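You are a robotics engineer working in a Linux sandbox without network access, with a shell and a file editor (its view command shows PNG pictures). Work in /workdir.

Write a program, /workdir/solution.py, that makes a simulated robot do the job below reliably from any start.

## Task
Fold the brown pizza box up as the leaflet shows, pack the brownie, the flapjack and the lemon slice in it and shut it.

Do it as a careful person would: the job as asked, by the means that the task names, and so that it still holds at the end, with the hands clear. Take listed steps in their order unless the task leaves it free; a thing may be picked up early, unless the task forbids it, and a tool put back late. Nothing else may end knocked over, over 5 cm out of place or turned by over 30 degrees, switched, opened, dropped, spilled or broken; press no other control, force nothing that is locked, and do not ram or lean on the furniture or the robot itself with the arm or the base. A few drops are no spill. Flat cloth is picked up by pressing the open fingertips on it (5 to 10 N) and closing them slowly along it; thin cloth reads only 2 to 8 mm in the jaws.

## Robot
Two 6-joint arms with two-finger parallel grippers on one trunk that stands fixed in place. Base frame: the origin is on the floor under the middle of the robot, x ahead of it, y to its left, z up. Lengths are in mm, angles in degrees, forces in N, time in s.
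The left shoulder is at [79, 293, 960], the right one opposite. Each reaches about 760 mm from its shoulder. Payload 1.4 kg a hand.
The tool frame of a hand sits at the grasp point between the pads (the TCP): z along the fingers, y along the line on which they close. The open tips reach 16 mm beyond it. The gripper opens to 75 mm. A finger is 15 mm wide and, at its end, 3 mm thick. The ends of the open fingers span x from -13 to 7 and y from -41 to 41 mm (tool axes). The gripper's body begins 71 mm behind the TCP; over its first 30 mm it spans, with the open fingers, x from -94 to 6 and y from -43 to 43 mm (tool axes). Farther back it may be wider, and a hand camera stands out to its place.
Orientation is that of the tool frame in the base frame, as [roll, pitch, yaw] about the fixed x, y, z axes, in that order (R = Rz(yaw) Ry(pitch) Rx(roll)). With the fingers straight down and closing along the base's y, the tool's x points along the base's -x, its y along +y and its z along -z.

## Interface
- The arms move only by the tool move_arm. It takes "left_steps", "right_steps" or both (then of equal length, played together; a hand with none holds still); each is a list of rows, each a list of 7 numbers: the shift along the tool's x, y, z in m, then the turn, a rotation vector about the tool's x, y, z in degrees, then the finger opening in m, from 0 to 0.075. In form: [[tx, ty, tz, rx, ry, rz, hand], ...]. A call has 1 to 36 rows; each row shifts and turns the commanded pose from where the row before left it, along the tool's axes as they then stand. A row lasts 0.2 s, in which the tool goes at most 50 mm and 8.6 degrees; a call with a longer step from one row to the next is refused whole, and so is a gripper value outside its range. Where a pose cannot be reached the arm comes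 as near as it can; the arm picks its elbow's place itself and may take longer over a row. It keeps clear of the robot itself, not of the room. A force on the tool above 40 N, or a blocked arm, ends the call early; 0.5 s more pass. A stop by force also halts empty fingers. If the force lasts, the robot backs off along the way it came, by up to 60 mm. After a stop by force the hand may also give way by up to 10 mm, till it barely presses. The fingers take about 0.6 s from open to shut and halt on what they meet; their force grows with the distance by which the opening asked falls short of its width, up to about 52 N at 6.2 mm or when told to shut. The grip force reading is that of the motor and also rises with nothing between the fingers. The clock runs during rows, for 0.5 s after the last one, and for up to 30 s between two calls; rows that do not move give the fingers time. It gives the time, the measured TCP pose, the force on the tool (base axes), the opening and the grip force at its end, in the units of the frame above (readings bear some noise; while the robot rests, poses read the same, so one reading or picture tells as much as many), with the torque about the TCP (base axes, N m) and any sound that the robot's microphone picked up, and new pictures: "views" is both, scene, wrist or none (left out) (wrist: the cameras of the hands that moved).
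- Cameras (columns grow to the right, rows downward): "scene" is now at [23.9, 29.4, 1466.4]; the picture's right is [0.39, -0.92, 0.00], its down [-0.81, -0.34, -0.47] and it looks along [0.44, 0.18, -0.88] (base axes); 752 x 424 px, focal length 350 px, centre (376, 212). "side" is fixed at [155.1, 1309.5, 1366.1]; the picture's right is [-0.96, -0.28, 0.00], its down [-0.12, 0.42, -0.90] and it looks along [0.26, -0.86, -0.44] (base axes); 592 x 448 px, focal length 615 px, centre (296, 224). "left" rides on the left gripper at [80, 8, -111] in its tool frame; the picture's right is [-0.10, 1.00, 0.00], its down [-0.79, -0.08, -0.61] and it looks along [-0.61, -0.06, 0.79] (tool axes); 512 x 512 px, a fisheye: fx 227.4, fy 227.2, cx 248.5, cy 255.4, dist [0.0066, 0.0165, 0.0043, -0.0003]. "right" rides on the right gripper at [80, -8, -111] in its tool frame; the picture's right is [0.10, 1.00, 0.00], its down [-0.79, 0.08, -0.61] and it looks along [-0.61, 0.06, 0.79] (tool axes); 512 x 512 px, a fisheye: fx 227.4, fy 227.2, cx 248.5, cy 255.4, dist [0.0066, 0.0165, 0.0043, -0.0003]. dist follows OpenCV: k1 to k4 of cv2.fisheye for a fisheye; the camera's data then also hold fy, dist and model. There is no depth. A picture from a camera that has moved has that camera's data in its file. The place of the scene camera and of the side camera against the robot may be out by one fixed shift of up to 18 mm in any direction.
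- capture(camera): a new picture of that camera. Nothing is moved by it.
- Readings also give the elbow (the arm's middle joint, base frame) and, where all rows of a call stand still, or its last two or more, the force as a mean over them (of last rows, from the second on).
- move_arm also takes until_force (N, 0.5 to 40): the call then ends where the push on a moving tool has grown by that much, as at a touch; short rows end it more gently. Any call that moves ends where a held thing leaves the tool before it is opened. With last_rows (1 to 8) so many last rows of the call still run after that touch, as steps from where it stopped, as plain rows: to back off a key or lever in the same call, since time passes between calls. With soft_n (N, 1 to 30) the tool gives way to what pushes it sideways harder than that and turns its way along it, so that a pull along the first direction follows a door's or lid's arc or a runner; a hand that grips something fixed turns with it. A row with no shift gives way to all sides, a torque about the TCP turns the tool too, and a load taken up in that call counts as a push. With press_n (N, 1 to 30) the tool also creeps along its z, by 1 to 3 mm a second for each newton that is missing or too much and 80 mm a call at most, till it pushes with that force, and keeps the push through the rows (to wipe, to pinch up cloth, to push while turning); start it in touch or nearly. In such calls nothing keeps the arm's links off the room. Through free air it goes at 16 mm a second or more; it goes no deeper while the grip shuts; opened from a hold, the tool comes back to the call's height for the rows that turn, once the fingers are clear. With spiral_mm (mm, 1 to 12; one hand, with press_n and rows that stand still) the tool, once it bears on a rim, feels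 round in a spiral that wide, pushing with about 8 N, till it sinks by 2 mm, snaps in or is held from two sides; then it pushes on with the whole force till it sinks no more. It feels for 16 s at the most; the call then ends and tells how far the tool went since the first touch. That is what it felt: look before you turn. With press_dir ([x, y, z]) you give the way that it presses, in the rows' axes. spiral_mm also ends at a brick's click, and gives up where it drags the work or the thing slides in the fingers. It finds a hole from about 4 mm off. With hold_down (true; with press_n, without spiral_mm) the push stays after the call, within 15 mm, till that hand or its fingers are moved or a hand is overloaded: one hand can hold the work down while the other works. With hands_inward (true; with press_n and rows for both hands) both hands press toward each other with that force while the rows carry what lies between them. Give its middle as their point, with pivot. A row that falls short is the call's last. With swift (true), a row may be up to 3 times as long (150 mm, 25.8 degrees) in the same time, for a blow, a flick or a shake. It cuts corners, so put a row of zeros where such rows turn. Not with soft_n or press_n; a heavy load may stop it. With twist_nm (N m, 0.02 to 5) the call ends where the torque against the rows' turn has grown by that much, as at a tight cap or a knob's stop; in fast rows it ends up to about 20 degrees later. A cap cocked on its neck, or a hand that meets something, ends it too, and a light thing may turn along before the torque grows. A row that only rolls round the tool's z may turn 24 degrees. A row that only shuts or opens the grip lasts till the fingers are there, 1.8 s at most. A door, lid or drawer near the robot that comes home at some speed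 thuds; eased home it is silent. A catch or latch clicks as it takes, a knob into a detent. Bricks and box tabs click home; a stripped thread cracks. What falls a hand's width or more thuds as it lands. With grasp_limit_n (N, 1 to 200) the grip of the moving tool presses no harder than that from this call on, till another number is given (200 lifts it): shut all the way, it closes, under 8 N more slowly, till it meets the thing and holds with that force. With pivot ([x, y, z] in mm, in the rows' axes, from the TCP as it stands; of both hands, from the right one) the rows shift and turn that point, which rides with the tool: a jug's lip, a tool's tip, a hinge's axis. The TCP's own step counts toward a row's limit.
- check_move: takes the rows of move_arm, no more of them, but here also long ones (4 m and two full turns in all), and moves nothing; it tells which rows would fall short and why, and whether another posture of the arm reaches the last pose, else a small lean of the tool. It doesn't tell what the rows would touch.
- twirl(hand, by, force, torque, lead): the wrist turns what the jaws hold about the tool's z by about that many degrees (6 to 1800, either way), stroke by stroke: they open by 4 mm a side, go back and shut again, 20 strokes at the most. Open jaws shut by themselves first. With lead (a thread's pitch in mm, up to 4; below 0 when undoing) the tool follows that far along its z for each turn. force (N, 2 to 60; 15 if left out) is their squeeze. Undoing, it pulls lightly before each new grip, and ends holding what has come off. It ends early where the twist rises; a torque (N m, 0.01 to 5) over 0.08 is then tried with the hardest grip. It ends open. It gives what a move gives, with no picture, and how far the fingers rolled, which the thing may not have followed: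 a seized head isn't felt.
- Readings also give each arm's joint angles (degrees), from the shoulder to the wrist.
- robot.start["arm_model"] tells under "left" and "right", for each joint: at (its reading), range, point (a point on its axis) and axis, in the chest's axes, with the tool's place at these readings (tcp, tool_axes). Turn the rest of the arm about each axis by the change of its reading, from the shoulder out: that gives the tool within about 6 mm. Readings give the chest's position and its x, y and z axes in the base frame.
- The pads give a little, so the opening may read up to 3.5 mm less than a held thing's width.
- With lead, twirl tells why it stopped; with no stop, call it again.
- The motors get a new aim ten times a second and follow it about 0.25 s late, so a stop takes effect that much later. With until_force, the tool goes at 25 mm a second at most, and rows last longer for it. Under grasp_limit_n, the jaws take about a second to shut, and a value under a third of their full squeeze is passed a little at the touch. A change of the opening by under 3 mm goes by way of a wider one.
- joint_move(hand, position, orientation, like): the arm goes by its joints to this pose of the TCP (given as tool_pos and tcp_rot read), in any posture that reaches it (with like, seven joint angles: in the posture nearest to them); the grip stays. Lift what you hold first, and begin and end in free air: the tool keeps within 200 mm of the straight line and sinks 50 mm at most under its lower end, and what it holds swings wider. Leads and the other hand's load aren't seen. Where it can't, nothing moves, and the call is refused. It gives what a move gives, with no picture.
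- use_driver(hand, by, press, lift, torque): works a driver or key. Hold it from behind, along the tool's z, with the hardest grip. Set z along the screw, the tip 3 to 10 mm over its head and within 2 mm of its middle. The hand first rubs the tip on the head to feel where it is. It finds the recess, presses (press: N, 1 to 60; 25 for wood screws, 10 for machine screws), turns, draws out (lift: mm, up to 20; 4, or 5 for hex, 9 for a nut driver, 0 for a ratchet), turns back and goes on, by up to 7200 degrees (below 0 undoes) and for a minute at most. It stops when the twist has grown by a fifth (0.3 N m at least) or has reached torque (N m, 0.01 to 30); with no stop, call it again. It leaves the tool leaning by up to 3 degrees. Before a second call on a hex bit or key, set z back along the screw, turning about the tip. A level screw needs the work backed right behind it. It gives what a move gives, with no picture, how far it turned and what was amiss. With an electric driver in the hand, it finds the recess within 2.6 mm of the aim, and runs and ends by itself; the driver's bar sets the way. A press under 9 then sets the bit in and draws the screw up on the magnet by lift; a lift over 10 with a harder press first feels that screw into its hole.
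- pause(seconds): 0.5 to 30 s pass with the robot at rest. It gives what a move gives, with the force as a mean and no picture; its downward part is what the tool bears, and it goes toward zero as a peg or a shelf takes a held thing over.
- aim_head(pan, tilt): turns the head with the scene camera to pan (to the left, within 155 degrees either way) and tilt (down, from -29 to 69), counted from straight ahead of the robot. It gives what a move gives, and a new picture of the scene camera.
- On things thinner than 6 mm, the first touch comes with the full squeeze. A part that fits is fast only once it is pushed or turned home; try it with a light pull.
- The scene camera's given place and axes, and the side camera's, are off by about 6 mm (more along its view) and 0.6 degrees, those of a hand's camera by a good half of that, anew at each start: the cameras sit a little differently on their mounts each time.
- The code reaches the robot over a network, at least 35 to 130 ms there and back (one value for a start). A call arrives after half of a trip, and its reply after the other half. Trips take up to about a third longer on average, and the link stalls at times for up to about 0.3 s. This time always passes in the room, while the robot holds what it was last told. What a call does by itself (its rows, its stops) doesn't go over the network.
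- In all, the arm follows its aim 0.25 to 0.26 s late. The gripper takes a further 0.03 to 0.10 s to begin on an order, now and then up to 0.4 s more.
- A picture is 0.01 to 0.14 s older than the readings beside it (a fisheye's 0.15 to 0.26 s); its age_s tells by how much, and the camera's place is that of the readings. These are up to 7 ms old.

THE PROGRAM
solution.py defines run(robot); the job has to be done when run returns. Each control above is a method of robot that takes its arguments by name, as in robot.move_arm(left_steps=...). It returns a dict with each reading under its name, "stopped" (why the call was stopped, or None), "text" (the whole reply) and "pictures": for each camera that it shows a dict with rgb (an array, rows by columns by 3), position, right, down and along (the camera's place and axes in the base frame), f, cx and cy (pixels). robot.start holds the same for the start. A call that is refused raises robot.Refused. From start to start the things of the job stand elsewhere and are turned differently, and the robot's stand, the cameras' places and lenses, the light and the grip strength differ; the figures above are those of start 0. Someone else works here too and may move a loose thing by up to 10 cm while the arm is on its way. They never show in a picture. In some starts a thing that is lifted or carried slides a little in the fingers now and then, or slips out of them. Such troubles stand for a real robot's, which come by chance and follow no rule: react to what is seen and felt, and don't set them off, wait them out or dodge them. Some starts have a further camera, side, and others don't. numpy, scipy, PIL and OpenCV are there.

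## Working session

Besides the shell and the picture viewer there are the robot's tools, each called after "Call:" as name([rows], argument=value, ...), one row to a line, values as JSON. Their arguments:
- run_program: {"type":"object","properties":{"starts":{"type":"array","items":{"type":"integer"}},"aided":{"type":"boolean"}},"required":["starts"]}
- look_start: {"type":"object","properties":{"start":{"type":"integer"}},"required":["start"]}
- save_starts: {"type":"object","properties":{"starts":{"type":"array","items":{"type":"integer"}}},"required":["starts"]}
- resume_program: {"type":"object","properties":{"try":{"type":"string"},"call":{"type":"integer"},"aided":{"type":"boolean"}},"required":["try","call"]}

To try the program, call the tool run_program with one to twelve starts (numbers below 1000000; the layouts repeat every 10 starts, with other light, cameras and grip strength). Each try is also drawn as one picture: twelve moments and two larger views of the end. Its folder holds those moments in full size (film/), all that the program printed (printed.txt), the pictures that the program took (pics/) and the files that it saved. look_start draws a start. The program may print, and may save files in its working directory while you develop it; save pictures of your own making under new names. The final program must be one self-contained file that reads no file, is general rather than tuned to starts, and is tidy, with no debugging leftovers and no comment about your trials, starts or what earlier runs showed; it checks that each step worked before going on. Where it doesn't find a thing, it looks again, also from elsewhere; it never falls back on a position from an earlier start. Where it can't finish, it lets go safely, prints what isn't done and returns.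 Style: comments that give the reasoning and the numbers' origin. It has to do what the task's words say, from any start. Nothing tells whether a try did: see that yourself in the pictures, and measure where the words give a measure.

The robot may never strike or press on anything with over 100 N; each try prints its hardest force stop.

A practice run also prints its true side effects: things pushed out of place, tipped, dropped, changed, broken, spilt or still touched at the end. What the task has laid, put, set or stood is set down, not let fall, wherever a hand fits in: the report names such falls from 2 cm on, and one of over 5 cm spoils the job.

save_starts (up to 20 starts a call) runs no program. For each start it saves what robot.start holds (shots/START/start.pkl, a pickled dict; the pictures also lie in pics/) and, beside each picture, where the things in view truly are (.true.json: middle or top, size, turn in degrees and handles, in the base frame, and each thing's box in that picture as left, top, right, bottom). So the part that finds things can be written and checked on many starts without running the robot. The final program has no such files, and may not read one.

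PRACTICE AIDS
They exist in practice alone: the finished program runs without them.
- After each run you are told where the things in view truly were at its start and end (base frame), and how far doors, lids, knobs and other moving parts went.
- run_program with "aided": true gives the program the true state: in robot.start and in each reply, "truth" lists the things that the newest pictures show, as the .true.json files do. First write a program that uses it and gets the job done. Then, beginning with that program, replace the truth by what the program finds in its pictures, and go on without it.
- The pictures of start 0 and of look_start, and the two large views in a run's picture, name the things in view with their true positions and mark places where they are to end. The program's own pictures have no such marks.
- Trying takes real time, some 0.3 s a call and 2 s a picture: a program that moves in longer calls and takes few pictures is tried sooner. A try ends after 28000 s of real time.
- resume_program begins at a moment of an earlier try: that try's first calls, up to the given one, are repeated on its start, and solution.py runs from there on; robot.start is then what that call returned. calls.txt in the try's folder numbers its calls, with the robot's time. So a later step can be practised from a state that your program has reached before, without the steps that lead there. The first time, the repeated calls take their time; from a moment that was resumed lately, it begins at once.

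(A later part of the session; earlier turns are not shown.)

View /workdir/tmp/a.png

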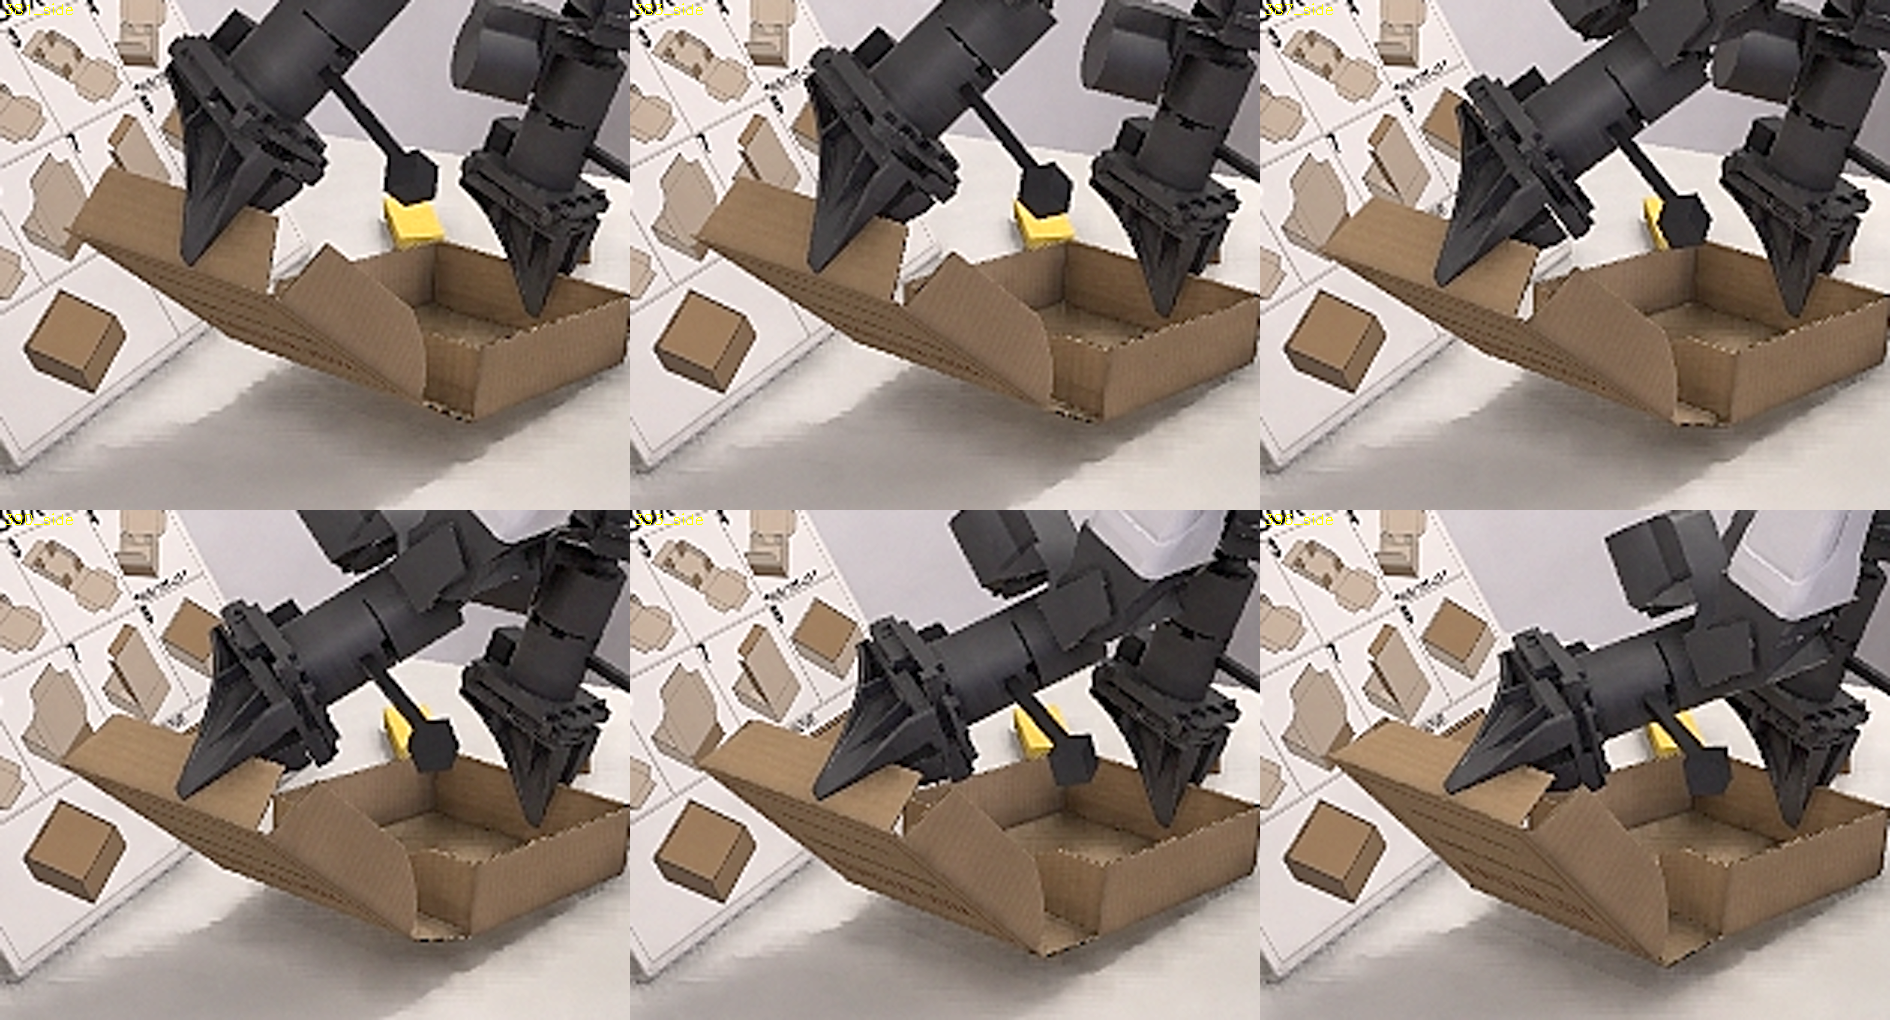

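```bash
cd /workdir; for s in 60 61 62 63 65 67 68 69 71 74; do echo "-- $s"; ./lg 078_start$s 250 | sed -n '/MARK K5/,/MARK K6/p' | grep -E 'second|up r|bears| 30 | 60 | 90 grip|squeezed|!!|^V|heard|^T.*open' | sed -E 's/side\+.*//; s/ gap 0[.0-9]*$//' | cut -c1-125; done; for s in 60 61 62 63 68 69 71; do ./lg 078_start$s | tail -3 | head -1; done
```

```text
-- 60
 bears 51.6
 231 second r at [-7.2 -155.5 64.9] miss [4.8 10.5 -3.8] F [0.8 -1.6 -2.5]
 bears 15.3
 232 up r at [-7.7 -92.6 93.2] miss [4.3 8.4 4.2] F [-5.3 -6. 0.9]
 233 30 grip 0.1 gap 39.8 tips [-12.9 -107.6 74.7] [-13.6 -69.7 86.8] F [5.3 2.9 0.8]
 234 60 grip 0.7 gap 62.6 tips [-15.7 -116.6 49.4] [-15.9 -60.6 77.3] F [0.9 -0.1 5.4]
 235 90 grip 0.4 gap 60.6 tips [-15.1 -109.9 28.9] [-14.2 -55. 54.6] F [-2.9 -2.7 4.6]
 246 squeezed grip 34.5 gap 8.9 tips [-14. -87.7 3.8] [-14. -78.8 3.8] F [4.5 5. -0.2]
 # 255 [heard click, click]
T 260 open ([414, 124, 741], 5, 0) {front 89.5, top 81.7, inner 97.5}
V 263 look [420.6 126.5 5.2] err [4.3 1.2 0.8] front 90/90 top 80/82 inner 100/98 
-- 61
 bears 52.6
 216 second r at [-11.5 -157.6 64.3] miss [0.5 8.5 -4.4] F [1.9 -1.9 -1.8]
 bears 15.4
 217 up r at [-10.9 -93.5 90.5] miss [1.1 7.6 1.5] F [-4.9 -6.1 -1.]
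 218 30 grip 0 gap 39.9 tips [-13.9 -110.4 73.4] [-14.2 -72.3 85.1] F [4.2 1.1 0.8]
 219 60 grip 0.4 gap 61.8 tips [-14.6 -116.8 47.5] [-14.7 -61.2 74.4] F [0.5 -0. 6.3]
 220 90 grip 1 gap 60 tips [-13.6 -109.8 28.6] [-13. -55.4 53.9] F [-3.5 -3. 4.]
 231 squeezed grip 37 gap 8.2 tips [-14.1 -89.6 3.7] [-14.1 -81.4 3.8] F [5.9 6.1 0.2]
 # 240 [heard click, click]
T 245 open ([422, 115, 742], 3, 0) {inner 98.1, top 81.1, front 89.5}
V 248 look [416.7 119.5 4.1] err [1.8 2.7 0.7] front 90/90 top 80/81 inner 100/98 
-- 62
 bears 58.6
 199 second r at [-11.7 -160.1 66.4] miss [0.3 5.9 -2.3] F [-0.6 -3.5 -2.2]
 bears 19.7
 200 up r at [-10.1 -95.4 92.2] miss [1.9 5.7 3.2] F [-5.7 -5.7 0.3]
 201 30 grip 0.1 gap 40 tips [-14. -109.6 74.2] [-14.6 -71.5 86.2] F [5.1 2.1 2.1]
 202 60 grip 0.5 gap 62.2 tips [-15.4 -115.6 48.] [-15.3 -60. 75.7] F [0.1 -0.1 4.9]
 203 90 grip 1 gap 60.2 tips [-13.8 -108. 29.2] [-13.1 -53.6 55.1] F [-3.5 -1.7 4.5]
 212 squeezed grip 39.7 gap 8.4 tips [-12.8 -88.9 4.4] [-12.7 -80.5 4.4] F [5.5 5.6 0.4]
 # 217 [heard click, click]
T 224 open ([426, 115, 742], 3, 0) {inner 98.9, top 80.2, front 89.5}
V 227 look [421. 120.2 3.4] err [0.9 0.3 0.1] front 90/90 top 80/80 inner 100/99 
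-- 63
 bears 52.2
 199 second r at [-9.3 -154.8 66.6] miss [2.7 11.3 -2.1] F [3.5 -1.2 -2.9]
 bears 14.2
 200 up r at [-8.8 -97.1 91.] miss [3.2 4. 2.] F [-5.8 -5.6 -0.1]
 201 30 grip 0.1 gap 40.1 tips [-13.1 -109.3 74.7] [-13.7 -71.2 87.] F [5.8 1.9 1.5]
 202 60 grip 0.3 gap 62.1 tips [-14.2 -114.9 47.] [-14.6 -59.3 74.6] F [-0.4 -0.6 5.8]
 203 90 grip 1.1 gap 60.8 tips [-13.2 -109.5 27.] [-12.7 -54.5 52.9] F [-3.8 -1.9 4.2]
!! locking the front wall INDUCED 90
V 209 look [414.8 129.7 3.] err [2.3 -4.9 -0.7] front 54/50 top 29/46 inner 18/3 
 228 up r at [-8.9 -73.1 86.9] miss [3.1 9.7 1.8] F [-6.1 -5.7 0.4]
 229 30 grip 0.1 gap 40 tips [-17.5 -111.8 74.] [-17.8 -73.6 85.7] F [5.1 1.9 0.2]
 230 60 grip 0.9 gap 62.4 tips [-19.2 -117.5 46.2] [-19.3 -61.1 72.9] F [-0.1 -0.5 4.3]
 231 90 grip 1.1 gap 60.4 tips [-18.1 -108.1 26.9] [-17.8 -53.6 52.8] F [-3.5 -2.6 5.2]
 238 squeezed grip 52.1 gap 8.3 tips [-11.8 -87.6 4.1] [-11.9 -79.3 4.2] F [6.3 6.6 -0.6]
 # 247 [heard click, click]
T 252 open ([426, 133, 742], 2, 0) {front 89.5, top 83.2, inner 96}
V 255 look [415.2 143.5 4.1] err [0.9 1.9 0.5] front 90/90 top 80/83 inner 100/96 back 1/0 
-- 65
 bears 54.6
 241 second r at [-10.4 -159.4 65.7] miss [1.6 6.6 -3.1] F [2.7 -1.5 -1.7]
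 bears 17.2
 242 up r at [-9.2 -97.6 90.5] miss [2.8 3.4 1.5] F [-5.2 -6.9 -0.2]
 243 30 grip 0.1 gap 39.5 tips [-13.5 -109.9 72.9] [-14. -72.1 84.5] F [4.5 1.2 1.8]
 244 60 grip 0 gap 62.3 tips [-14.6 -117.4 47.4] [-15. -61.5 74.9] F [-0.4 -0.6 5.5]
 245 90 grip 0.9 gap 60.5 tips [-14.4 -111.2 29.] [-13.8 -56.4 54.6] F [-2.6 -4.3 5.9]
 253 squeezed grip 43.5 gap 8.4 tips [-13.5 -93.6 3.3] [-13.6 -85.2 3.4] F [5.7 5.8 0.1]
T 267 open ([419, 106, 742], 6, 0) {front 89.7, top 73.4, inner 105.5}
 # 272 [heard click, click]
V 276 look [414.5 110.3 6.4] err [0.8 2.3 -0.] front 90/90 top 80/81 inner 100/98 back 2/0 lid -3/0 
-- 67
 bears 54.3
 248 second r at [-13.5 -159.1 67.5] miss [-1.5 6.9 -1.3] F [-1. -3.6 -1.5]
 bears 18.3
 249 up r at [-12.6 -95.1 91.] miss [-0.6 6. 2.] F [-5.3 -5.6 -0.6]
 250 30 grip 0 gap 40.1 tips [-13.8 -109. 76.8] [-14.5 -70.7 88.7] F [5.5 1.3 1.3]
 251 60 grip 0.6 gap 62.4 tips [-13.8 -113.8 48.] [-14.3 -58.2 76.3] F [-1.1 -0. 6.5]
 252 90 grip 0.8 gap 60.7 tips [-13.4 -108.1 25.2] [-12.8 -53.4 51.4] F [-3.2 -3.4 3.5]
 261 squeezed grip 14.1 gap 9.3 tips [-13.8 -87.3 3.4] [-13.9 -78. 3.6] F [6.2 5.8 -0.3]
 # 266 [heard click, click]
T 273 open ([416, 120, 741], 5, 0) {front 89.6, top 80.1, inner 99}
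V 276 look [421.8 123.9 5.9] err [1.7 0.2 0.2] front 90/90 top 80/80 inner 100/99 
-- 68
 bears 61.6
 236 second r at [-16.4 -169.1 68.6] miss [-4.4 -3.1 -0.1] F [-0.2 -3.8 -1.]
 bears 27.3
 237 up r at [-11.9 -96.2 92.9] miss [0.1 4.8 3.9] F [-5.3 -5.2 0.1]
 238 30 grip 0.6 gap 39.7 tips [-16.4 -118.6 72.7] [-16.4 -80.3 83.2] F [5.1 0.4 1.8]
 239 60 grip 0.8 gap 62.5 tips [-26.8 -139.8 26.1] [-24.5 -81.3 48.1] F [0.7 -2.4 2.]
!! locking the front wall the finger slipped off the inner wall
V 245 look [407.4 129.7 1.7] err [0.9 -3. -0.1] front 27/24 top 14/29 inner 15/1 
 251 up r at [-8. -72.5 86.8] miss [4. 7.3 3.4] F [-5.7 -6. -0.2]
 252 30 grip 0 gap 40.1 tips [-12.9 -109.3 76.] [-13.2 -71.1 88.] F [3. 2.5 1.7]
 253 60 grip 0.4 gap 62.6 tips [-15.2 -114.9 46.8] [-15.3 -58.8 74.5] F [-0.6 -0.1 5.7]
 254 90 grip 0.3 gap 60.1 tips [-15.1 -107.8 27.1] [-14.3 -53.5 52.8] F [-3.4 -1.8 4.5]
 264 squeezed grip 52.1 gap 8.3 tips [-12.8 -87.7 3.3] [-12.8 -79.4 3.4] F [5.3 6.1 0.7]
 # 273 [heard click, click]
T 278 open ([405, 135, 742], 1, 0) {front 89.5, top 80.3, inner 98.8}
V 281 look [412. 141.9 2.] err [1.6 2.2 0.2] front 90/90 top 80/80 inner 100/99 back 1/0 lid -1/0 
-- 69
 bears 60.7
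 246 second r at [-9.6 -164.2 67.] miss [2.4 1.8 -1.8] F [-0.1 -3.3 -2.3]
 bears 24.9
 247 up r at [-8.6 -94.3 93.5] miss [3.4 6.7 4.5] F [-5.3 -6.6 0.5]
 248 30 grip 0.1 gap 39.7 tips [-8.1 -102.7 77.6] [-9.2 -65.1 90.3] F [5. 2.1 2.]
 249 60 grip 0.3 gap 61.7 tips [-14.6 -115.1 47.9] [-15.1 -59.6 75.] F [-0.1 -0.3 4.7]
 250 90 grip 1 gap 60.2 tips [-14.4 -108.1 29.3] [-13.9 -53.7 54.9] F [-1.7 -1.4 4.6]
 258 squeezed grip 42.4 gap 8.6 tips [-11.6 -87. 3.3] [-11.7 -78.4 3.6] F [5.2 4.7 -0.6]
 # 261 [heard click, click]
T 270 open ([430, 121, 741], 5, 0) {inner 98.8, front 89.5, top 80.3}
V 273 look [416.8 125.2 6.2] err [0.6 2. 0.9] front 90/90 top 80/80 inner 100/99 
-- 71
 bears 63
 203 second r at [-14.3 -175. 67.3] miss [-2.3 -8.9 -1.5] F [-0.2 -4.3 -0.5]
 bears 33.7
 204 up r at [-11.7 -96.7 92.9] miss [0.3 4.3 3.9] F [-4.2 -7.3 0.3]
 205 30 grip 0.1 gap 40.2 tips [-11.7 -106.2 76.1] [-12.4 -68. 88.9] F [4.2 2.8 0.5]
 206 60 grip 0.4 gap 61.9 tips [-13.9 -114.3 46.8] [-14.3 -58.9 74.5] F [0.7 0.3 4.9]
 207 90 grip 1 gap 60.8 tips [-13.6 -109.2 26.4] [-13. -54.2 52.4] F [-3.2 -2.6 3.6]
 214 squeezed grip 51.3 gap 8.5 tips [-13.4 -87.8 4.] [-13.5 -79.3 4.2] F [4.8 4.7 -0.]
 # 217 [heard click, click]
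T 226 open ([422, 121, 742], 3, 0) {inner 98.7, top 80.4, front 89.5}
V 229 look [416.2 129.2 3.3] err [1.3 9.3 0.4] front 90/90 top 80/80 inner 100/99 lid -3/0 
-- 74
 bears 61.8
 213 second r at [-11.3 -162.7 68.] miss [0.7 3.3 -0.8] F [-1.8 -4. -1.8]
 bears 23.9
 214 up r at [-10.3 -95.1 93.3] miss [1.7 5.9 4.3] F [-5.5 -6.6 1.6]
 215 30 grip 0.1 gap 40.5 tips [-13. -107.6 73.9] [-13.7 -69.1 86.5] F [3.8 2.2 1.9]
 216 60 grip 0.9 gap 61.9 tips [-14.6 -115.5 47.5] [-15.1 -60.3 75.5] F [1.5 0.3 6.1]
 217 90 grip 1.5 gap 60.6 tips [-13.7 -109.1 28.4] [-13.3 -54.3 54.4] F [-3.7 -3.2 4.2]
 227 squeezed grip 40.1 gap 8.4 tips [-14.1 -90.4 4.] [-14. -82. 4.2] F [5.4 5.6 0.9]
 # 232 [heard click, click]
T 239 open ([424, 116, 742], 3, 0) {front 89.5, inner 99, top 80.1}
V 242 look [421.1 121. 3.7] err [1.9 -0. -0.3] front 90/90 top 80/80 inner 100/99 
 fit 332 358
 fit 313 316
 fit 369 372
 fit 332 338
 fit 341 342
 fit 355 357
 fit 329 331
```

```bash
cd /workdir; ls; ls dev; wc -l dev/*.py; cat mkall; cat mkfinal
```

```text
__pycache__
dev
dev_bak_072
dev_bak_075
dev_bak_077
dev_bak_078
lg
mk
mkall
mkfinal
pics
runs
shots
solution.py
start0
sum
tmp
a_core.py
b_box.py
base0.py
c_see.py
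d_job0.py
dry
e.py
e2.py
e3.py
f_fold.py
g0.py
g_lid.py
geo.py
h_cake.py
i_run.py
kin.py
kin0.py
o1.py
o10.py
o11.py
o12.py
o13.py
o14.py
o15.py
o16.py
o17.py
o18.py
o19.py
o2.py
o20.py
o21.py
o3.py
o4.py
o5.py
o6.py
o7.py
o8.py
o9.py
plan.py
q_.py
sub.py
t1.py
t2.py
t3.py
t4.py
t5.py
t6.py
tr.py
util.py
v0.py
v1.py
v10.py
v11.py
v12.py
v2.py
v3.py
v4.py
v5.py
v6.py
v7.py
v8.py
v9.py
vv.py
vw
w1.py
w2.py
w3.py
z_dev.py
   309 dev/a_core.py
   155 dev/b_box.py
    19 dev/base0.py
   305 dev/c_see.py
   236 dev/d_job0.py
    12 dev/e.py
     7 dev/e2.py
    18 dev/e3.py
   414 dev/f_fold.py
     4 dev/g0.py
   243 dev/g_lid.py
    27 dev/geo.py
   298 dev/h_cake.py
    30 dev/i_run.py
    54 dev/kin.py
    15 dev/kin0.py
    22 dev/o1.py
    37 dev/o10.py
    29 dev/o11.py
    32 dev/o12.py
    30 dev/o13.py
    15 dev/o14.py
    22 dev/o15.py
    28 dev/o16.py
    17 dev/o17.py
    16 dev/o18.py
    15 dev/o19.py
    66 dev/o2.py
    17 dev/o20.py
    11 dev/o21.py
    32 dev/o3.py
    14 dev/o4.py
    19 dev/o5.py
    16 dev/o6.py
    17 dev/o7.py
    37 dev/o8.py
    23 dev/o9.py
    67 dev/plan.py
    10 dev/q_.py
     5 dev/sub.py
    14 dev/t1.py
    25 dev/t2.py
    28 dev/t3.py
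    12 dev/t4.py
     6 dev/t5.py
     3 dev/t6.py
     8 dev/tr.py
    34 dev/util.py
    12 dev/v0.py
    11 dev/v1.py
    36 dev/v10.py
    12 dev/v11.py
    24 dev/v12.py
    19 dev/v2.py
    11 dev/v3.py
    12 dev/v4.py
     9 dev/v5.py
    27 dev/v6.py
    10 dev/v7.py
    29 dev/v8.py
    11 dev/v9.py
    24 dev/vv.py
    11 dev/w1.py
     7 dev/w2.py
    21 dev/w3.py
   103 dev/z_dev.py
  3262 total
#!/bin/bash
cd /workdir/dev; ../mk "$@" f_fold.py g_lid.py h_cake.py i_run.py e.py
#!/bin/bash
cd /workdir/dev; cat a_core.py b_box.py c_see.py d_job0.py f_fold.py g_lid.py h_cake.py i_run.py | grep -v '#D$' > ../solution.py
cd ..; python3 -m py_compile solution.py && (python3 -m pyflakes solution.py 2>/dev/null; wc -l solution.py; grep -nE 'LOG|show\(|where\(self|fingers\(self|mark\(|keep\(|versus|gauge' solution.py)
```

```bash
cd /workdir/dev; cat a_core.py b_box.py
```

```text
import copy
import re

import cv2
import numpy as np
from scipy.ndimage import gaussian_filter, map_coordinates
from scipy.optimize import least_squares
from scipy.spatial import ConvexHull
from scipy.spatial.transform import Rotation

HANDS = ('left', 'right')
SIDE = {'left': 1.0, 'right': -1.0}
UP = np.array([0.0, 0.0, 1.0])
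TABLE = 740.0


class Failed(Exception):
    """A step did not work and cannot be put right."""


# ---------------------------------------------------------------- geometry

def vec(*a):
    return np.array(a, float)


def unit(v):
    v = np.asarray(v, float)
    return v / np.linalg.norm(v)


def turn(v):
    """Rotation matrix of a rotation vector in degrees."""
    return cv2.Rodrigues(np.radians(np.asarray(v, float)))[0]


def turn_of(R):
    return np.degrees(Rotation.from_matrix(R).as_rotvec())


def cosd(a):
    return np.cos(np.radians(a))


def sind(a):
    return np.sin(np.radians(a))


def frame(z, x):
    """Tool axes with the fingers along z and the camera as near to x as can be."""
    z = unit(z)
    x = unit(np.asarray(x, float) - z * np.dot(x, z))
    return np.c_[x, np.cross(z, x), z]


# The arm's links, from arm_model with all joints turned back to zero.
RANGE = np.array([[-148, 173], [-88, 118], [2, 175], [-88, 88], [2, 178], [-118, 118]], float)
UPPER, FORE, KINK = 264.0, np.hypot(60, 245), np.degrees(np.arctan2(60, 245))


def links(hand, q):
    """Points on the six joint axes, the axes, and the TCP's pose, for a faultless arm."""
    s = SIDE[hand]
    steps = [(60, 300 * s, 960), (20, 0, 0), (0, 0, 264), (-60, 0, 245), (0, 0, 74), (0, 0, 0)]
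    axes = [(0, 0, -s), (0, 1, 0), (0, 1, 0), (0, 1, 0), (-s, 0, 0), (0, 1, 0)]
    p, R, P, A = np.zeros(3), np.eye(3), [], []
    for step, axis, angle in zip(steps, axes, q):
        p = p + R @ step
        P.append(p)
        A.append(R @ axis)
        R = R @ turn(np.multiply(axis, angle))
    return (np.array(P), np.array(A), p + R @ (44, -166.3 * s, 0),
            R @ np.array([[1, 0, 0], [0, 0, -s], [0, s, 0]]))


def joints_for(hand, p, R):
    """Elbow-up joint angles for a TCP pose, and the room left to the nearest limit in degrees.
    The last 12 mm of the reach are not used: with a straight elbow, friction reads as 40 N."""
    s, x, z = SIDE[hand], R[:, 0], R[:, 2]
    w = p - 166.3 * z - 44 * x - (60, 300 * s, 960)
    swing = np.arctan2(w[1], w[0])
    out = vec(np.cos(swing), np.sin(swing), 0)
    pitch = np.arctan2(z @ out, z[2]) % (2 * np.pi)
    r, h = w @ out - 20 - 74 * np.sin(pitch), w[2] - 74 * np.cos(pitch)
    bend = np.arccos(np.clip((r * r + h * h - UPPER ** 2 - FORE ** 2) / (2 * UPPER * FORE), -1, 1))
    lean = np.arctan2(r, h) - np.arctan2(FORE * np.sin(bend), UPPER + FORE * np.cos(bend))
    x0 = np.cos(pitch) * out - np.sin(pitch) * UP
    q = np.degrees([-s * swing, lean, bend, pitch - lean - bend,
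                    np.arccos(np.clip(s * (z[0] * out[1] - z[1] * out[0]), -1, 1)),
                    -s * np.arctan2(np.cross(x0, x) @ z, x0 @ x)]) + vec(0, 0, KINK, -KINK, 0, 0)
    return q, min((q - RANGE[:, 0]).min(), (RANGE[:, 1] - q).min(), (UPPER + FORE - np.hypot(r, h) - 12) / 1.5)


# ---------------------------------------------------------------- the arms

TIP = vec(0, 0, 16)                                   # middle of the fingers' ends, from the TCP
PLAY = vec(0.17, 0.0, 0.0, 0.13, 0.22, 0.26)          # half the gears' backlash, degrees
STIFF = np.radians(vec(80, 80, 80, 10, 10, 10))       # joint stiffness, N m a degree
BASE_MIDDLE = vec(400, 0, 800)


class Arm:
    """One arm: how it differs from a faultless one, its friction, and what it was last told.

    All poses outside this class are true poses of the fingers' ends ("the tip")."""

    def __init__(self, hand, reading):
        self.hand = hand
        self.fault = np.zeros(18)      # joint zeros (6), shift and turn of the base (6) and of the camera (6)
        self.fingers = np.zeros(3)     # where the camera sees the tip, against where it should be
        self.drag = np.array([[0.4, 1.2, 1.1, 0.8, 0.7, 0.6]] * 2)   # lag by friction, going down and going up
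        self.way = np.zeros(6)         # the way that each joint last went
        self.gap = 75.0
        self.read(reading)
        self.told = self.q.copy()
        self.aim = self.pose()
        self.aim_q = self.q.copy()
        self.push = np.zeros(6)

    def read(self, reading):
        """The pose reads finer than the joint angles, so the joints are taken from it."""
        R = Rotation.from_euler('xyz', reading[self.hand + '_tcp_rot'], degrees=True).as_matrix()
        self.q = joints_for(self.hand, vec(*reading[self.hand + '_tool_pos']), R)[0]
        self.force = vec(*reading.get(self.hand + '_mean force', reading[self.hand + '_contact_force']))
        self.opening = reading[self.hand + '_finger_gap']

    def mount(self, q, way, fault):
        """True pose of the tool frame that the camera's data refer to."""
        _, _, p, R = links(self.hand, q + fault[:6] - PLAY * way)
        B = turn(fault[9:12])
        p, R = B @ (p - BASE_MIDDLE) + BASE_MIDDLE + fault[6:9], B @ R
        return p + R @ fault[12:15], R @ turn(fault[15:18])

    def pose(self, q=None):
        p, R = self.mount(self.q if q is None else q, self.way, self.fault)
        return p + R @ (TIP + self.fingers), R

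    def solve(self, p, R):
        """Joint readings (backlash aside) that bring the tip to a pose, and the room left."""
        f = self.fault
        Rf = R @ turn(f[15:18]).T
        pf = p - R @ (TIP + self.fingers) - Rf @ f[12:15]
        B = turn(f[9:12])
        q, room = joints_for(self.hand, B.T @ (pf - f[6:9] - BASE_MIDDLE) + BASE_MIDDLE, B.T @ Rf)
        q = q - f[:6]
        return q, min(room, (q - RANGE[:, 0]).min(), (RANGE[:, 1] - q).min())

    def order(self, p, R, push):
        """The joint order that brings the tip to a pose: past it by each joint's friction,
        and by the give of the soft joints under the force that the tip is to exert."""
        q, room = self.solve(p, R)
        if room < 0:
            raise Failed('the %s hand cannot reach %s' % (self.hand, np.round(p)))
        step = q - self.aim_q
        self.way = np.clip(self.way + step / 0.12, -1, 1)
        self.aim, self.aim_q, self.push = (p, R), q, push
        P, A, tcp, axes = links(self.hand, q)
        give = (np.cross(A, (tcp + axes @ TIP - P) / 1000) @ push[:3] + A @ push[3:]) / STIFF
        q = q + self.way * (PLAY + np.where(self.way > 0, self.drag[1], self.drag[0]))
        # An arm counts as blocked once it stays about 110 mm behind its order.
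        for share in np.arange(1, 0, -0.03):
            if np.linalg.norm(links(self.hand, q + share * give)[2] - tcp) < 100:
                break
        return q + share * give

    def force_for(self, shift):
        """The change of push that would move the tip so far, were it free."""
        P, A, tcp, axes = links(self.hand, self.q)
        J = np.cross(A, tcp + axes @ TIP - P)
        return np.linalg.solve(J.T @ (J * np.radians(1 / STIFF)[:, None]) / 1000, shift)

    def rows_to(self, q, gap):
        """Rows from the last order to a new one; one row, unless that would be too long."""
        _, _, p0, R0 = links(self.hand, self.told)
        _, _, p1, R1 = links(self.hand, q)
        spin = turn_of(R0.T @ R1)
        self.told, self.gap = q, gap
        return R0.T @ (p1 - p0), spin, gap


def cut_rows(shift, spin, gap, n):
    return [[*(turn(spin * i / n).T @ shift / n / 1000), *(spin / n), gap / 1000] for i in range(n)]


class Way:
    """A pose on a hand's way. speed is in mm a row; push is the force that the hand is to exert
    (at the tip, or at the point `at`), and twist a torque on top of it.
    The tip goes there in a straight line or, if `free`, by turning each joint evenly."""

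    def __init__(self, p, R, gap=None, speed=35.0, push=(0, 0, 0), at=None, twist=(0, 0, 0), free=False):
        self.p, self.R, self.gap, self.speed, self.free = vec(*p), R, gap, speed, free
        self.push = np.r_[push, vec(*twist) + (0 if at is None else np.cross(at - self.p, push) / 1000)]


class Body:
    """Moves the hands along ways given in true coordinates."""

    def __init__(self, robot):
        self.robot = robot
        self.last = robot.start
        self.arms = {h: Arm(h, robot.start) for h in HANDS}
        self.heard = ''

    def call(self, name, **args):
        reply = getattr(self.robot, name)(**args)
        if 'left_tool_pos' in reply:
            self.last = reply
            for arm in self.arms.values():
                arm.read(reply)
        self.heard += ' '.join(line for line in reply['text'].split('\n') if 'sound' in line or 'hear' in line)
        return reply

    def orders(self, hand, ways):
        arm, out = self.arms[hand], []
        gap = arm.gap
        for w in ways:
            (p0, R0), push0, gap0 = arm.aim, arm.push, gap
            gap = gap if w.gap is None else w.gap
            spin = turn_of(R0.T @ w.R)
            n = int(np.ceil(max(np.linalg.norm(w.p - p0) / w.speed, np.linalg.norm(spin) / min(7.0, 2.5 + w.speed / 4),
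                                np.linalg.norm((w.push - push0) * (1, 1, 1, 5, 5, 5)) / 3.0, abs(gap - gap0) / 25.0, 1)))
            q0, q1 = arm.aim_q, arm.solve(w.p, w.R)[0]
            for t in np.arange(1, n + 1) / n:
                p, R = p0 + (w.p - p0) * t, R0 @ turn(spin * t)
                if w.free and t < 1:
                    p, R = arm.pose(q0 + (q1 - q0) * t + PLAY * arm.way)
                out.append((arm.order(p, R, push0 + (w.push - push0) * t), gap0 + (gap - gap0) * t))
        return out

    def play(self, orders, rest=1, carrying=False, **options):
        """Sends joint orders as rows, both hands in step."""
        count, done = max(len(o) for o in orders.values()) + rest, 0
        while done < count:
            rows, owner = {h: [] for h in orders}, []
            while done < count and len(owner) < 30:
                legs = {h: self.arms[h].rows_to(*o[min(done, len(o) - 1)]) for h, o in orders.items()}
                n = max(int(max(np.linalg.norm(s) / 49.0, np.linalg.norm(r) / 8.4)) + 1 for s, r, _ in legs.values())
                for h in orders:
                    rows[h] += cut_rows(*legs[h], n)
                owner += [done] * n
                done += 1
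            reply = self.call('move_arm', **{h + '_steps': r for h, r in rows.items()}, **options)
            why = reply['stopped'] or ''.join(line for line in reply['text'].split('\n') if 'out of reach' in line)
            if not why:
                continue
            if reply['stopped']:      # a stop lets both arms go slack
                orders = {h: orders.get(h, [(arm.told, arm.gap)]) for h, arm in self.arms.items()}
            for h in orders:
                self.arms[h].told = self.arms[h].q.copy()
            if 'held thing' in why and not carrying:
                # Card that touches both fingers counts as held; its coming free is no mishap.
                row = re.search(r'row (\d+)', why)
                done = min(owner[min(int(row[1]), len(owner)) - 1] if row else done, count - 1)
                continue
            for h in orders:
                arm = self.arms[h]
                arm.aim, arm.aim_q, arm.push = arm.pose(), arm.q.copy(), np.zeros(6)
            raise Failed('a move was cut short: ' + why)

    def move(self, rest=1, left=None, right=None, **options):
        ways = {h: w if isinstance(w, list) else [w] for h, w in zip(HANDS, (left, right)) if w}
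        self.play({h: self.orders(h, w) for h, w in ways.items()}, rest, **options)

    def release(self, hand, way, **options):
        """Opens the fingers and waits till they read so: a hand that rose sooner would take the work along."""
        for _ in range(3):
            self.move(**{hand: way}, rest=3, **options)
            if self.arms[hand].opening > way.gap - 8:
                return
        raise Failed('the %s fingers do not open' % hand)

    def miss(self, hand):
        arm = self.arms[hand]
        return arm.pose()[0] - arm.aim[0]

    def settle(self, *hands, within=1.0):
        """In free air: nudges each joint that has stuck short of its aim, or slid past it."""
        for _ in range(3):
            orders = {}
            for h in hands:
                arm = self.arms[h]
                if np.linalg.norm(self.miss(h)) < within:
                    continue
                left = arm.aim_q + PLAY * arm.way - arm.q
                q = arm.told.copy()
                for j in np.nonzero(abs(left) > 0.06)[0]:
                    s = np.sign(left[j])
                    if (arm.told[j] - arm.q[j]) * s > 0.6 * arm.drag[int(s > 0), j]:
                        q[j] += left[j]
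                    else:
                        q[j] = arm.aim_q[j] + s * (PLAY[j] + 0.9 * arm.drag[int(s > 0), j])
                    arm.way[j] = s
                orders[h] = [(q, arm.gap)]
            if not orders:
                return
            before = {h: self.arms[h].q.copy() for h in orders}
            LOG('      settle', *[self.miss(h) for h in orders])   #D
            self.play(orders, rest=2)      # the soft arm swings for about 0.4 s after a step
            for h in orders:
                self.learn_drag(h, before[h], 0.08)

    def learn_drag(self, hand, before, least):
        """A joint that has just crept toward its order lags it by exactly its friction."""
        arm = self.arms[hand]
        for j in range(6):
            s = np.sign(arm.q[j] - before[j])
            lag = (arm.told[j] - arm.q[j]) * s
            if abs(arm.q[j] - before[j]) > least and s == arm.way[j] and 0 < lag < 2.5:
                arm.drag[int(s > 0), j] += 0.35 * (lag - arm.drag[int(s > 0), j])


# ---------------------------------------------------------------- the box

CARD = 2.9
FACE = CARD / 2
BASE_W, BASE_L, WALL = 91.6, 96.6, 53.0


def whole(half):
    return half + [(-x, y) for x, y in half[::-1]]


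def make_panels():
    """The flat blank in its own frame: x across, y from the front wall to the lid, z up from
    the card's middle. Each panel: its parent, a point on its crease, the crease's axis (a
    positive turn folds it up), and its outline, anticlockwise."""
    P = {'base': (None, (0, 0), (0, 0), whole([(91.6, -96.6), (91.6, 96.6)])),
         'front': ('base', (0, -96.6), (-1, 0), whole([(91.6, -149.6), (91.6, -96.6)])),
         'top': ('front', (0, -149.6), (-1, 0), whole([(88.5, -156.5), (88.5, -149.6)])),
         'inner': ('top', (0, -156.5), (-1, 0), whole([(34, -207.6), (34, -210.7), (68, -210.7), (68, -207.6),
                                                      (86.7, -207.6), (88.5, -156.5)])),
         'back': ('base', (0, 96.6), (1, 0), whole([(90.3, 96.6), (90.3, 149.5)])),
         'lid': ('back', (0, 149.5), (1, 0), whole([(87, 149.5), (87, 333)])),
         'flap': ('lid', (0, 333), (1, 0), whole([(82.4, 333), (70.8, 378.8)]))}
    for name, s in (('+', 1), ('-', -1)):
        def own(points):
            return [(s * x, y) for x, y in points][::s]
        P['side' + name] = ('base', (91.6 * s, 0), (0, -s), own([(91.6, -93.1), (144.8, -93.1), (144.8, 93.1), (91.6, 93.1)]))
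        P['front ear' + name] = ('side' + name, (0, -93.1), (-1, 0),
                                 own([(93.5, -153.2), (133.2, -153.2), (142.9, -133.7), (142.9, -93.1), (93.5, -93.1)]))
        P['back ear' + name] = ('side' + name, (0, 93.1), (1, 0),
                                own([(93.5, 93.1), (142.9, 93.1), (142.9, 133.7), (133.2, 153.4), (93.5, 153.4)]))
        P['wing' + name] = ('lid', (87 * s, 0), (0, -s), own([(87, 156), (99, 160.5), (111, 169), (122.5, 185),
                                                              (132.5, 205), (132.5, 310), (87, 326.8)]))
    return {n: (parent, vec(*at, 0), vec(*axis, 0), np.c_[np.array(line, float), np.zeros(len(line))])
            for n, (parent, at, axis, line) in P.items()}


PANELS = make_panels()
CREASES = [n for n in PANELS if n != 'base']


def panel_poses(angles):
    """Each panel's turn and shift from the flat blank, in the box's frame."""
    out = {'base': (np.eye(3), np.zeros(3))}
    for name in CREASES:
        parent, at, axis, _ = PANELS[name]
        R, t = out[parent]
        Q = turn(axis * angles[name])
        out[name] = (R @ Q, R @ (at - Q @ at) + t)
    return out


def family(name):
    """The numbers of the panels that turn with a crease."""
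    return [list(PANELS).index(name)] + [k for child in CREASES if PANELS[child][0] == name for k in family(child)]


class Faces:
    """A thing's flat faces, and points along their outlines with the outward direction at each."""

    def __init__(self, lines, thickness, step):
        self.lines, self.half, self.hulls = lines, thickness / 2, []
        face, at, out = [], [], []
        for k, line in enumerate(lines):
            self.hulls.append(ConvexHull(line[:, :2]).equations)
            for a, b in zip(line, np.roll(line, -1, 0)):
                length = np.linalg.norm(b - a)
                for t in np.linspace(3.5, length - 3.5, max(2, int(length / step))) if length > 12 else ():
                    face.append(k)
                    at.append(a + (b - a) * t / length)
                    out.append(np.cross(b - a, UP) / length)
        self.face, self.at, self.out = np.array(face), np.array(at), np.array(out)


class Thing:
    """Something on the table: its place (x, y, yaw) and the angles of its creases, if any."""

    def __init__(self, x, y, yaw):
        self.place, self.angles = vec(x, y, yaw), {}

    def moved(self, place=None, **angles):
        """The same thing at another place, or with some creases at other angles."""
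        other = copy.copy(self)
        other.place, other.angles = vec(*(self.place if place is None else place)), {**self.angles, **angles}
        return other

    def corners(self):
        return [line @ R.T + t for line, R, t in zip(self.faces.lines, *self.poses())]

    def distance(self, place):
        """How far it lies from a place; a degree counts as 2 mm, as it does 115 mm from the middle."""
        return np.linalg.norm((self.place - place) * (1, 1, 2))


class Box(Thing):
    """The box. Besides its creases' angles it has one more, 'rock': how far it is tipped forward about
    the foot of its front wall."""
    faces = Faces([line for _, _, _, line in PANELS.values()], CARD, 5.0)
    foot = vec(0, -BASE_L - FACE, -FACE)
    name = 'card'

    def __init__(self, x, y, yaw):
        super().__init__(x, y, yaw)
        self.angles = dict.fromkeys((*CREASES, 'rock'), 0.0)

    @property
    def R(self):
        return turn(UP * self.place[2]) @ turn((self.angles['rock'], 0, 0))

    def at(self, *p):
        """A point of the box's frame in the room."""
        return vec(*self.place[:2], TABLE + FACE) + turn(UP * self.place[2]) @ self.foot + self.R @ (p - self.foot)

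    def local(self, p):
        return (p - self.at(0, 0, 0)) @ self.R

    def poses(self):
        R, t = map(np.array, zip(*panel_poses(self.angles).values()))
        return self.R @ R, t @ self.R.T + self.at(0, 0, 0)

    def point(self, name, x, y, z=0.0):
        """A point of the flat blank in the room, and its panel's axes."""
        R, t = panel_poses(self.angles)[name]
        return self.at(*(R @ vec(x, y, z) + t)), self.R @ R


CAKE = vec(100, 40, 21)


class Cake(Thing):
    """A slice: a block whose length lies along its yaw."""
    faces = Faces([np.c_[whole([(a / 2, -b / 2), (a / 2, b / 2)]), np.zeros(4)]
                   for a, b in CAKE[[[0, 1], [0, 2], [0, 2], [2, 1], [2, 1]]]], 0.0, 4.0)
    sides = np.array([turn(v) for v in ((0, 0, 0), (90, 0, 0), (-90, 0, 0), (0, 90, 0), (0, -90, 0))])

    def __init__(self, name, x, y, yaw, floor=TABLE):
        super().__init__(x, y, yaw)
        self.name, self.floor = name, floor

    def poses(self):
        R = turn(UP * self.place[2])
        return R @ self.sides, (self.sides[:, :, 2] * CAKE / 2) @ R.T + vec(*self.place[:2], self.floor + CAKE[2] / 2)


def crease(box, name, along=0.0):
    """A crease in the room: the point `along` mm from its middle (counted in the blank's x or y),
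    its axis, and the parent panel's outward direction and normal."""
    parent, at, axis, line = PANELS[name]
    R, t = panel_poses(box.angles)[parent]
    run = abs(axis)
    on = line[np.linalg.norm(np.cross(line - at, axis), axis=1) < 0.1] @ run
    p = at + run * ((on.min() + on.max()) / 2 + along)
    return box.at(*(R @ p + t)), box.R @ R @ axis, box.R @ R @ np.cross(UP, axis), box.R @ R @ UP
```

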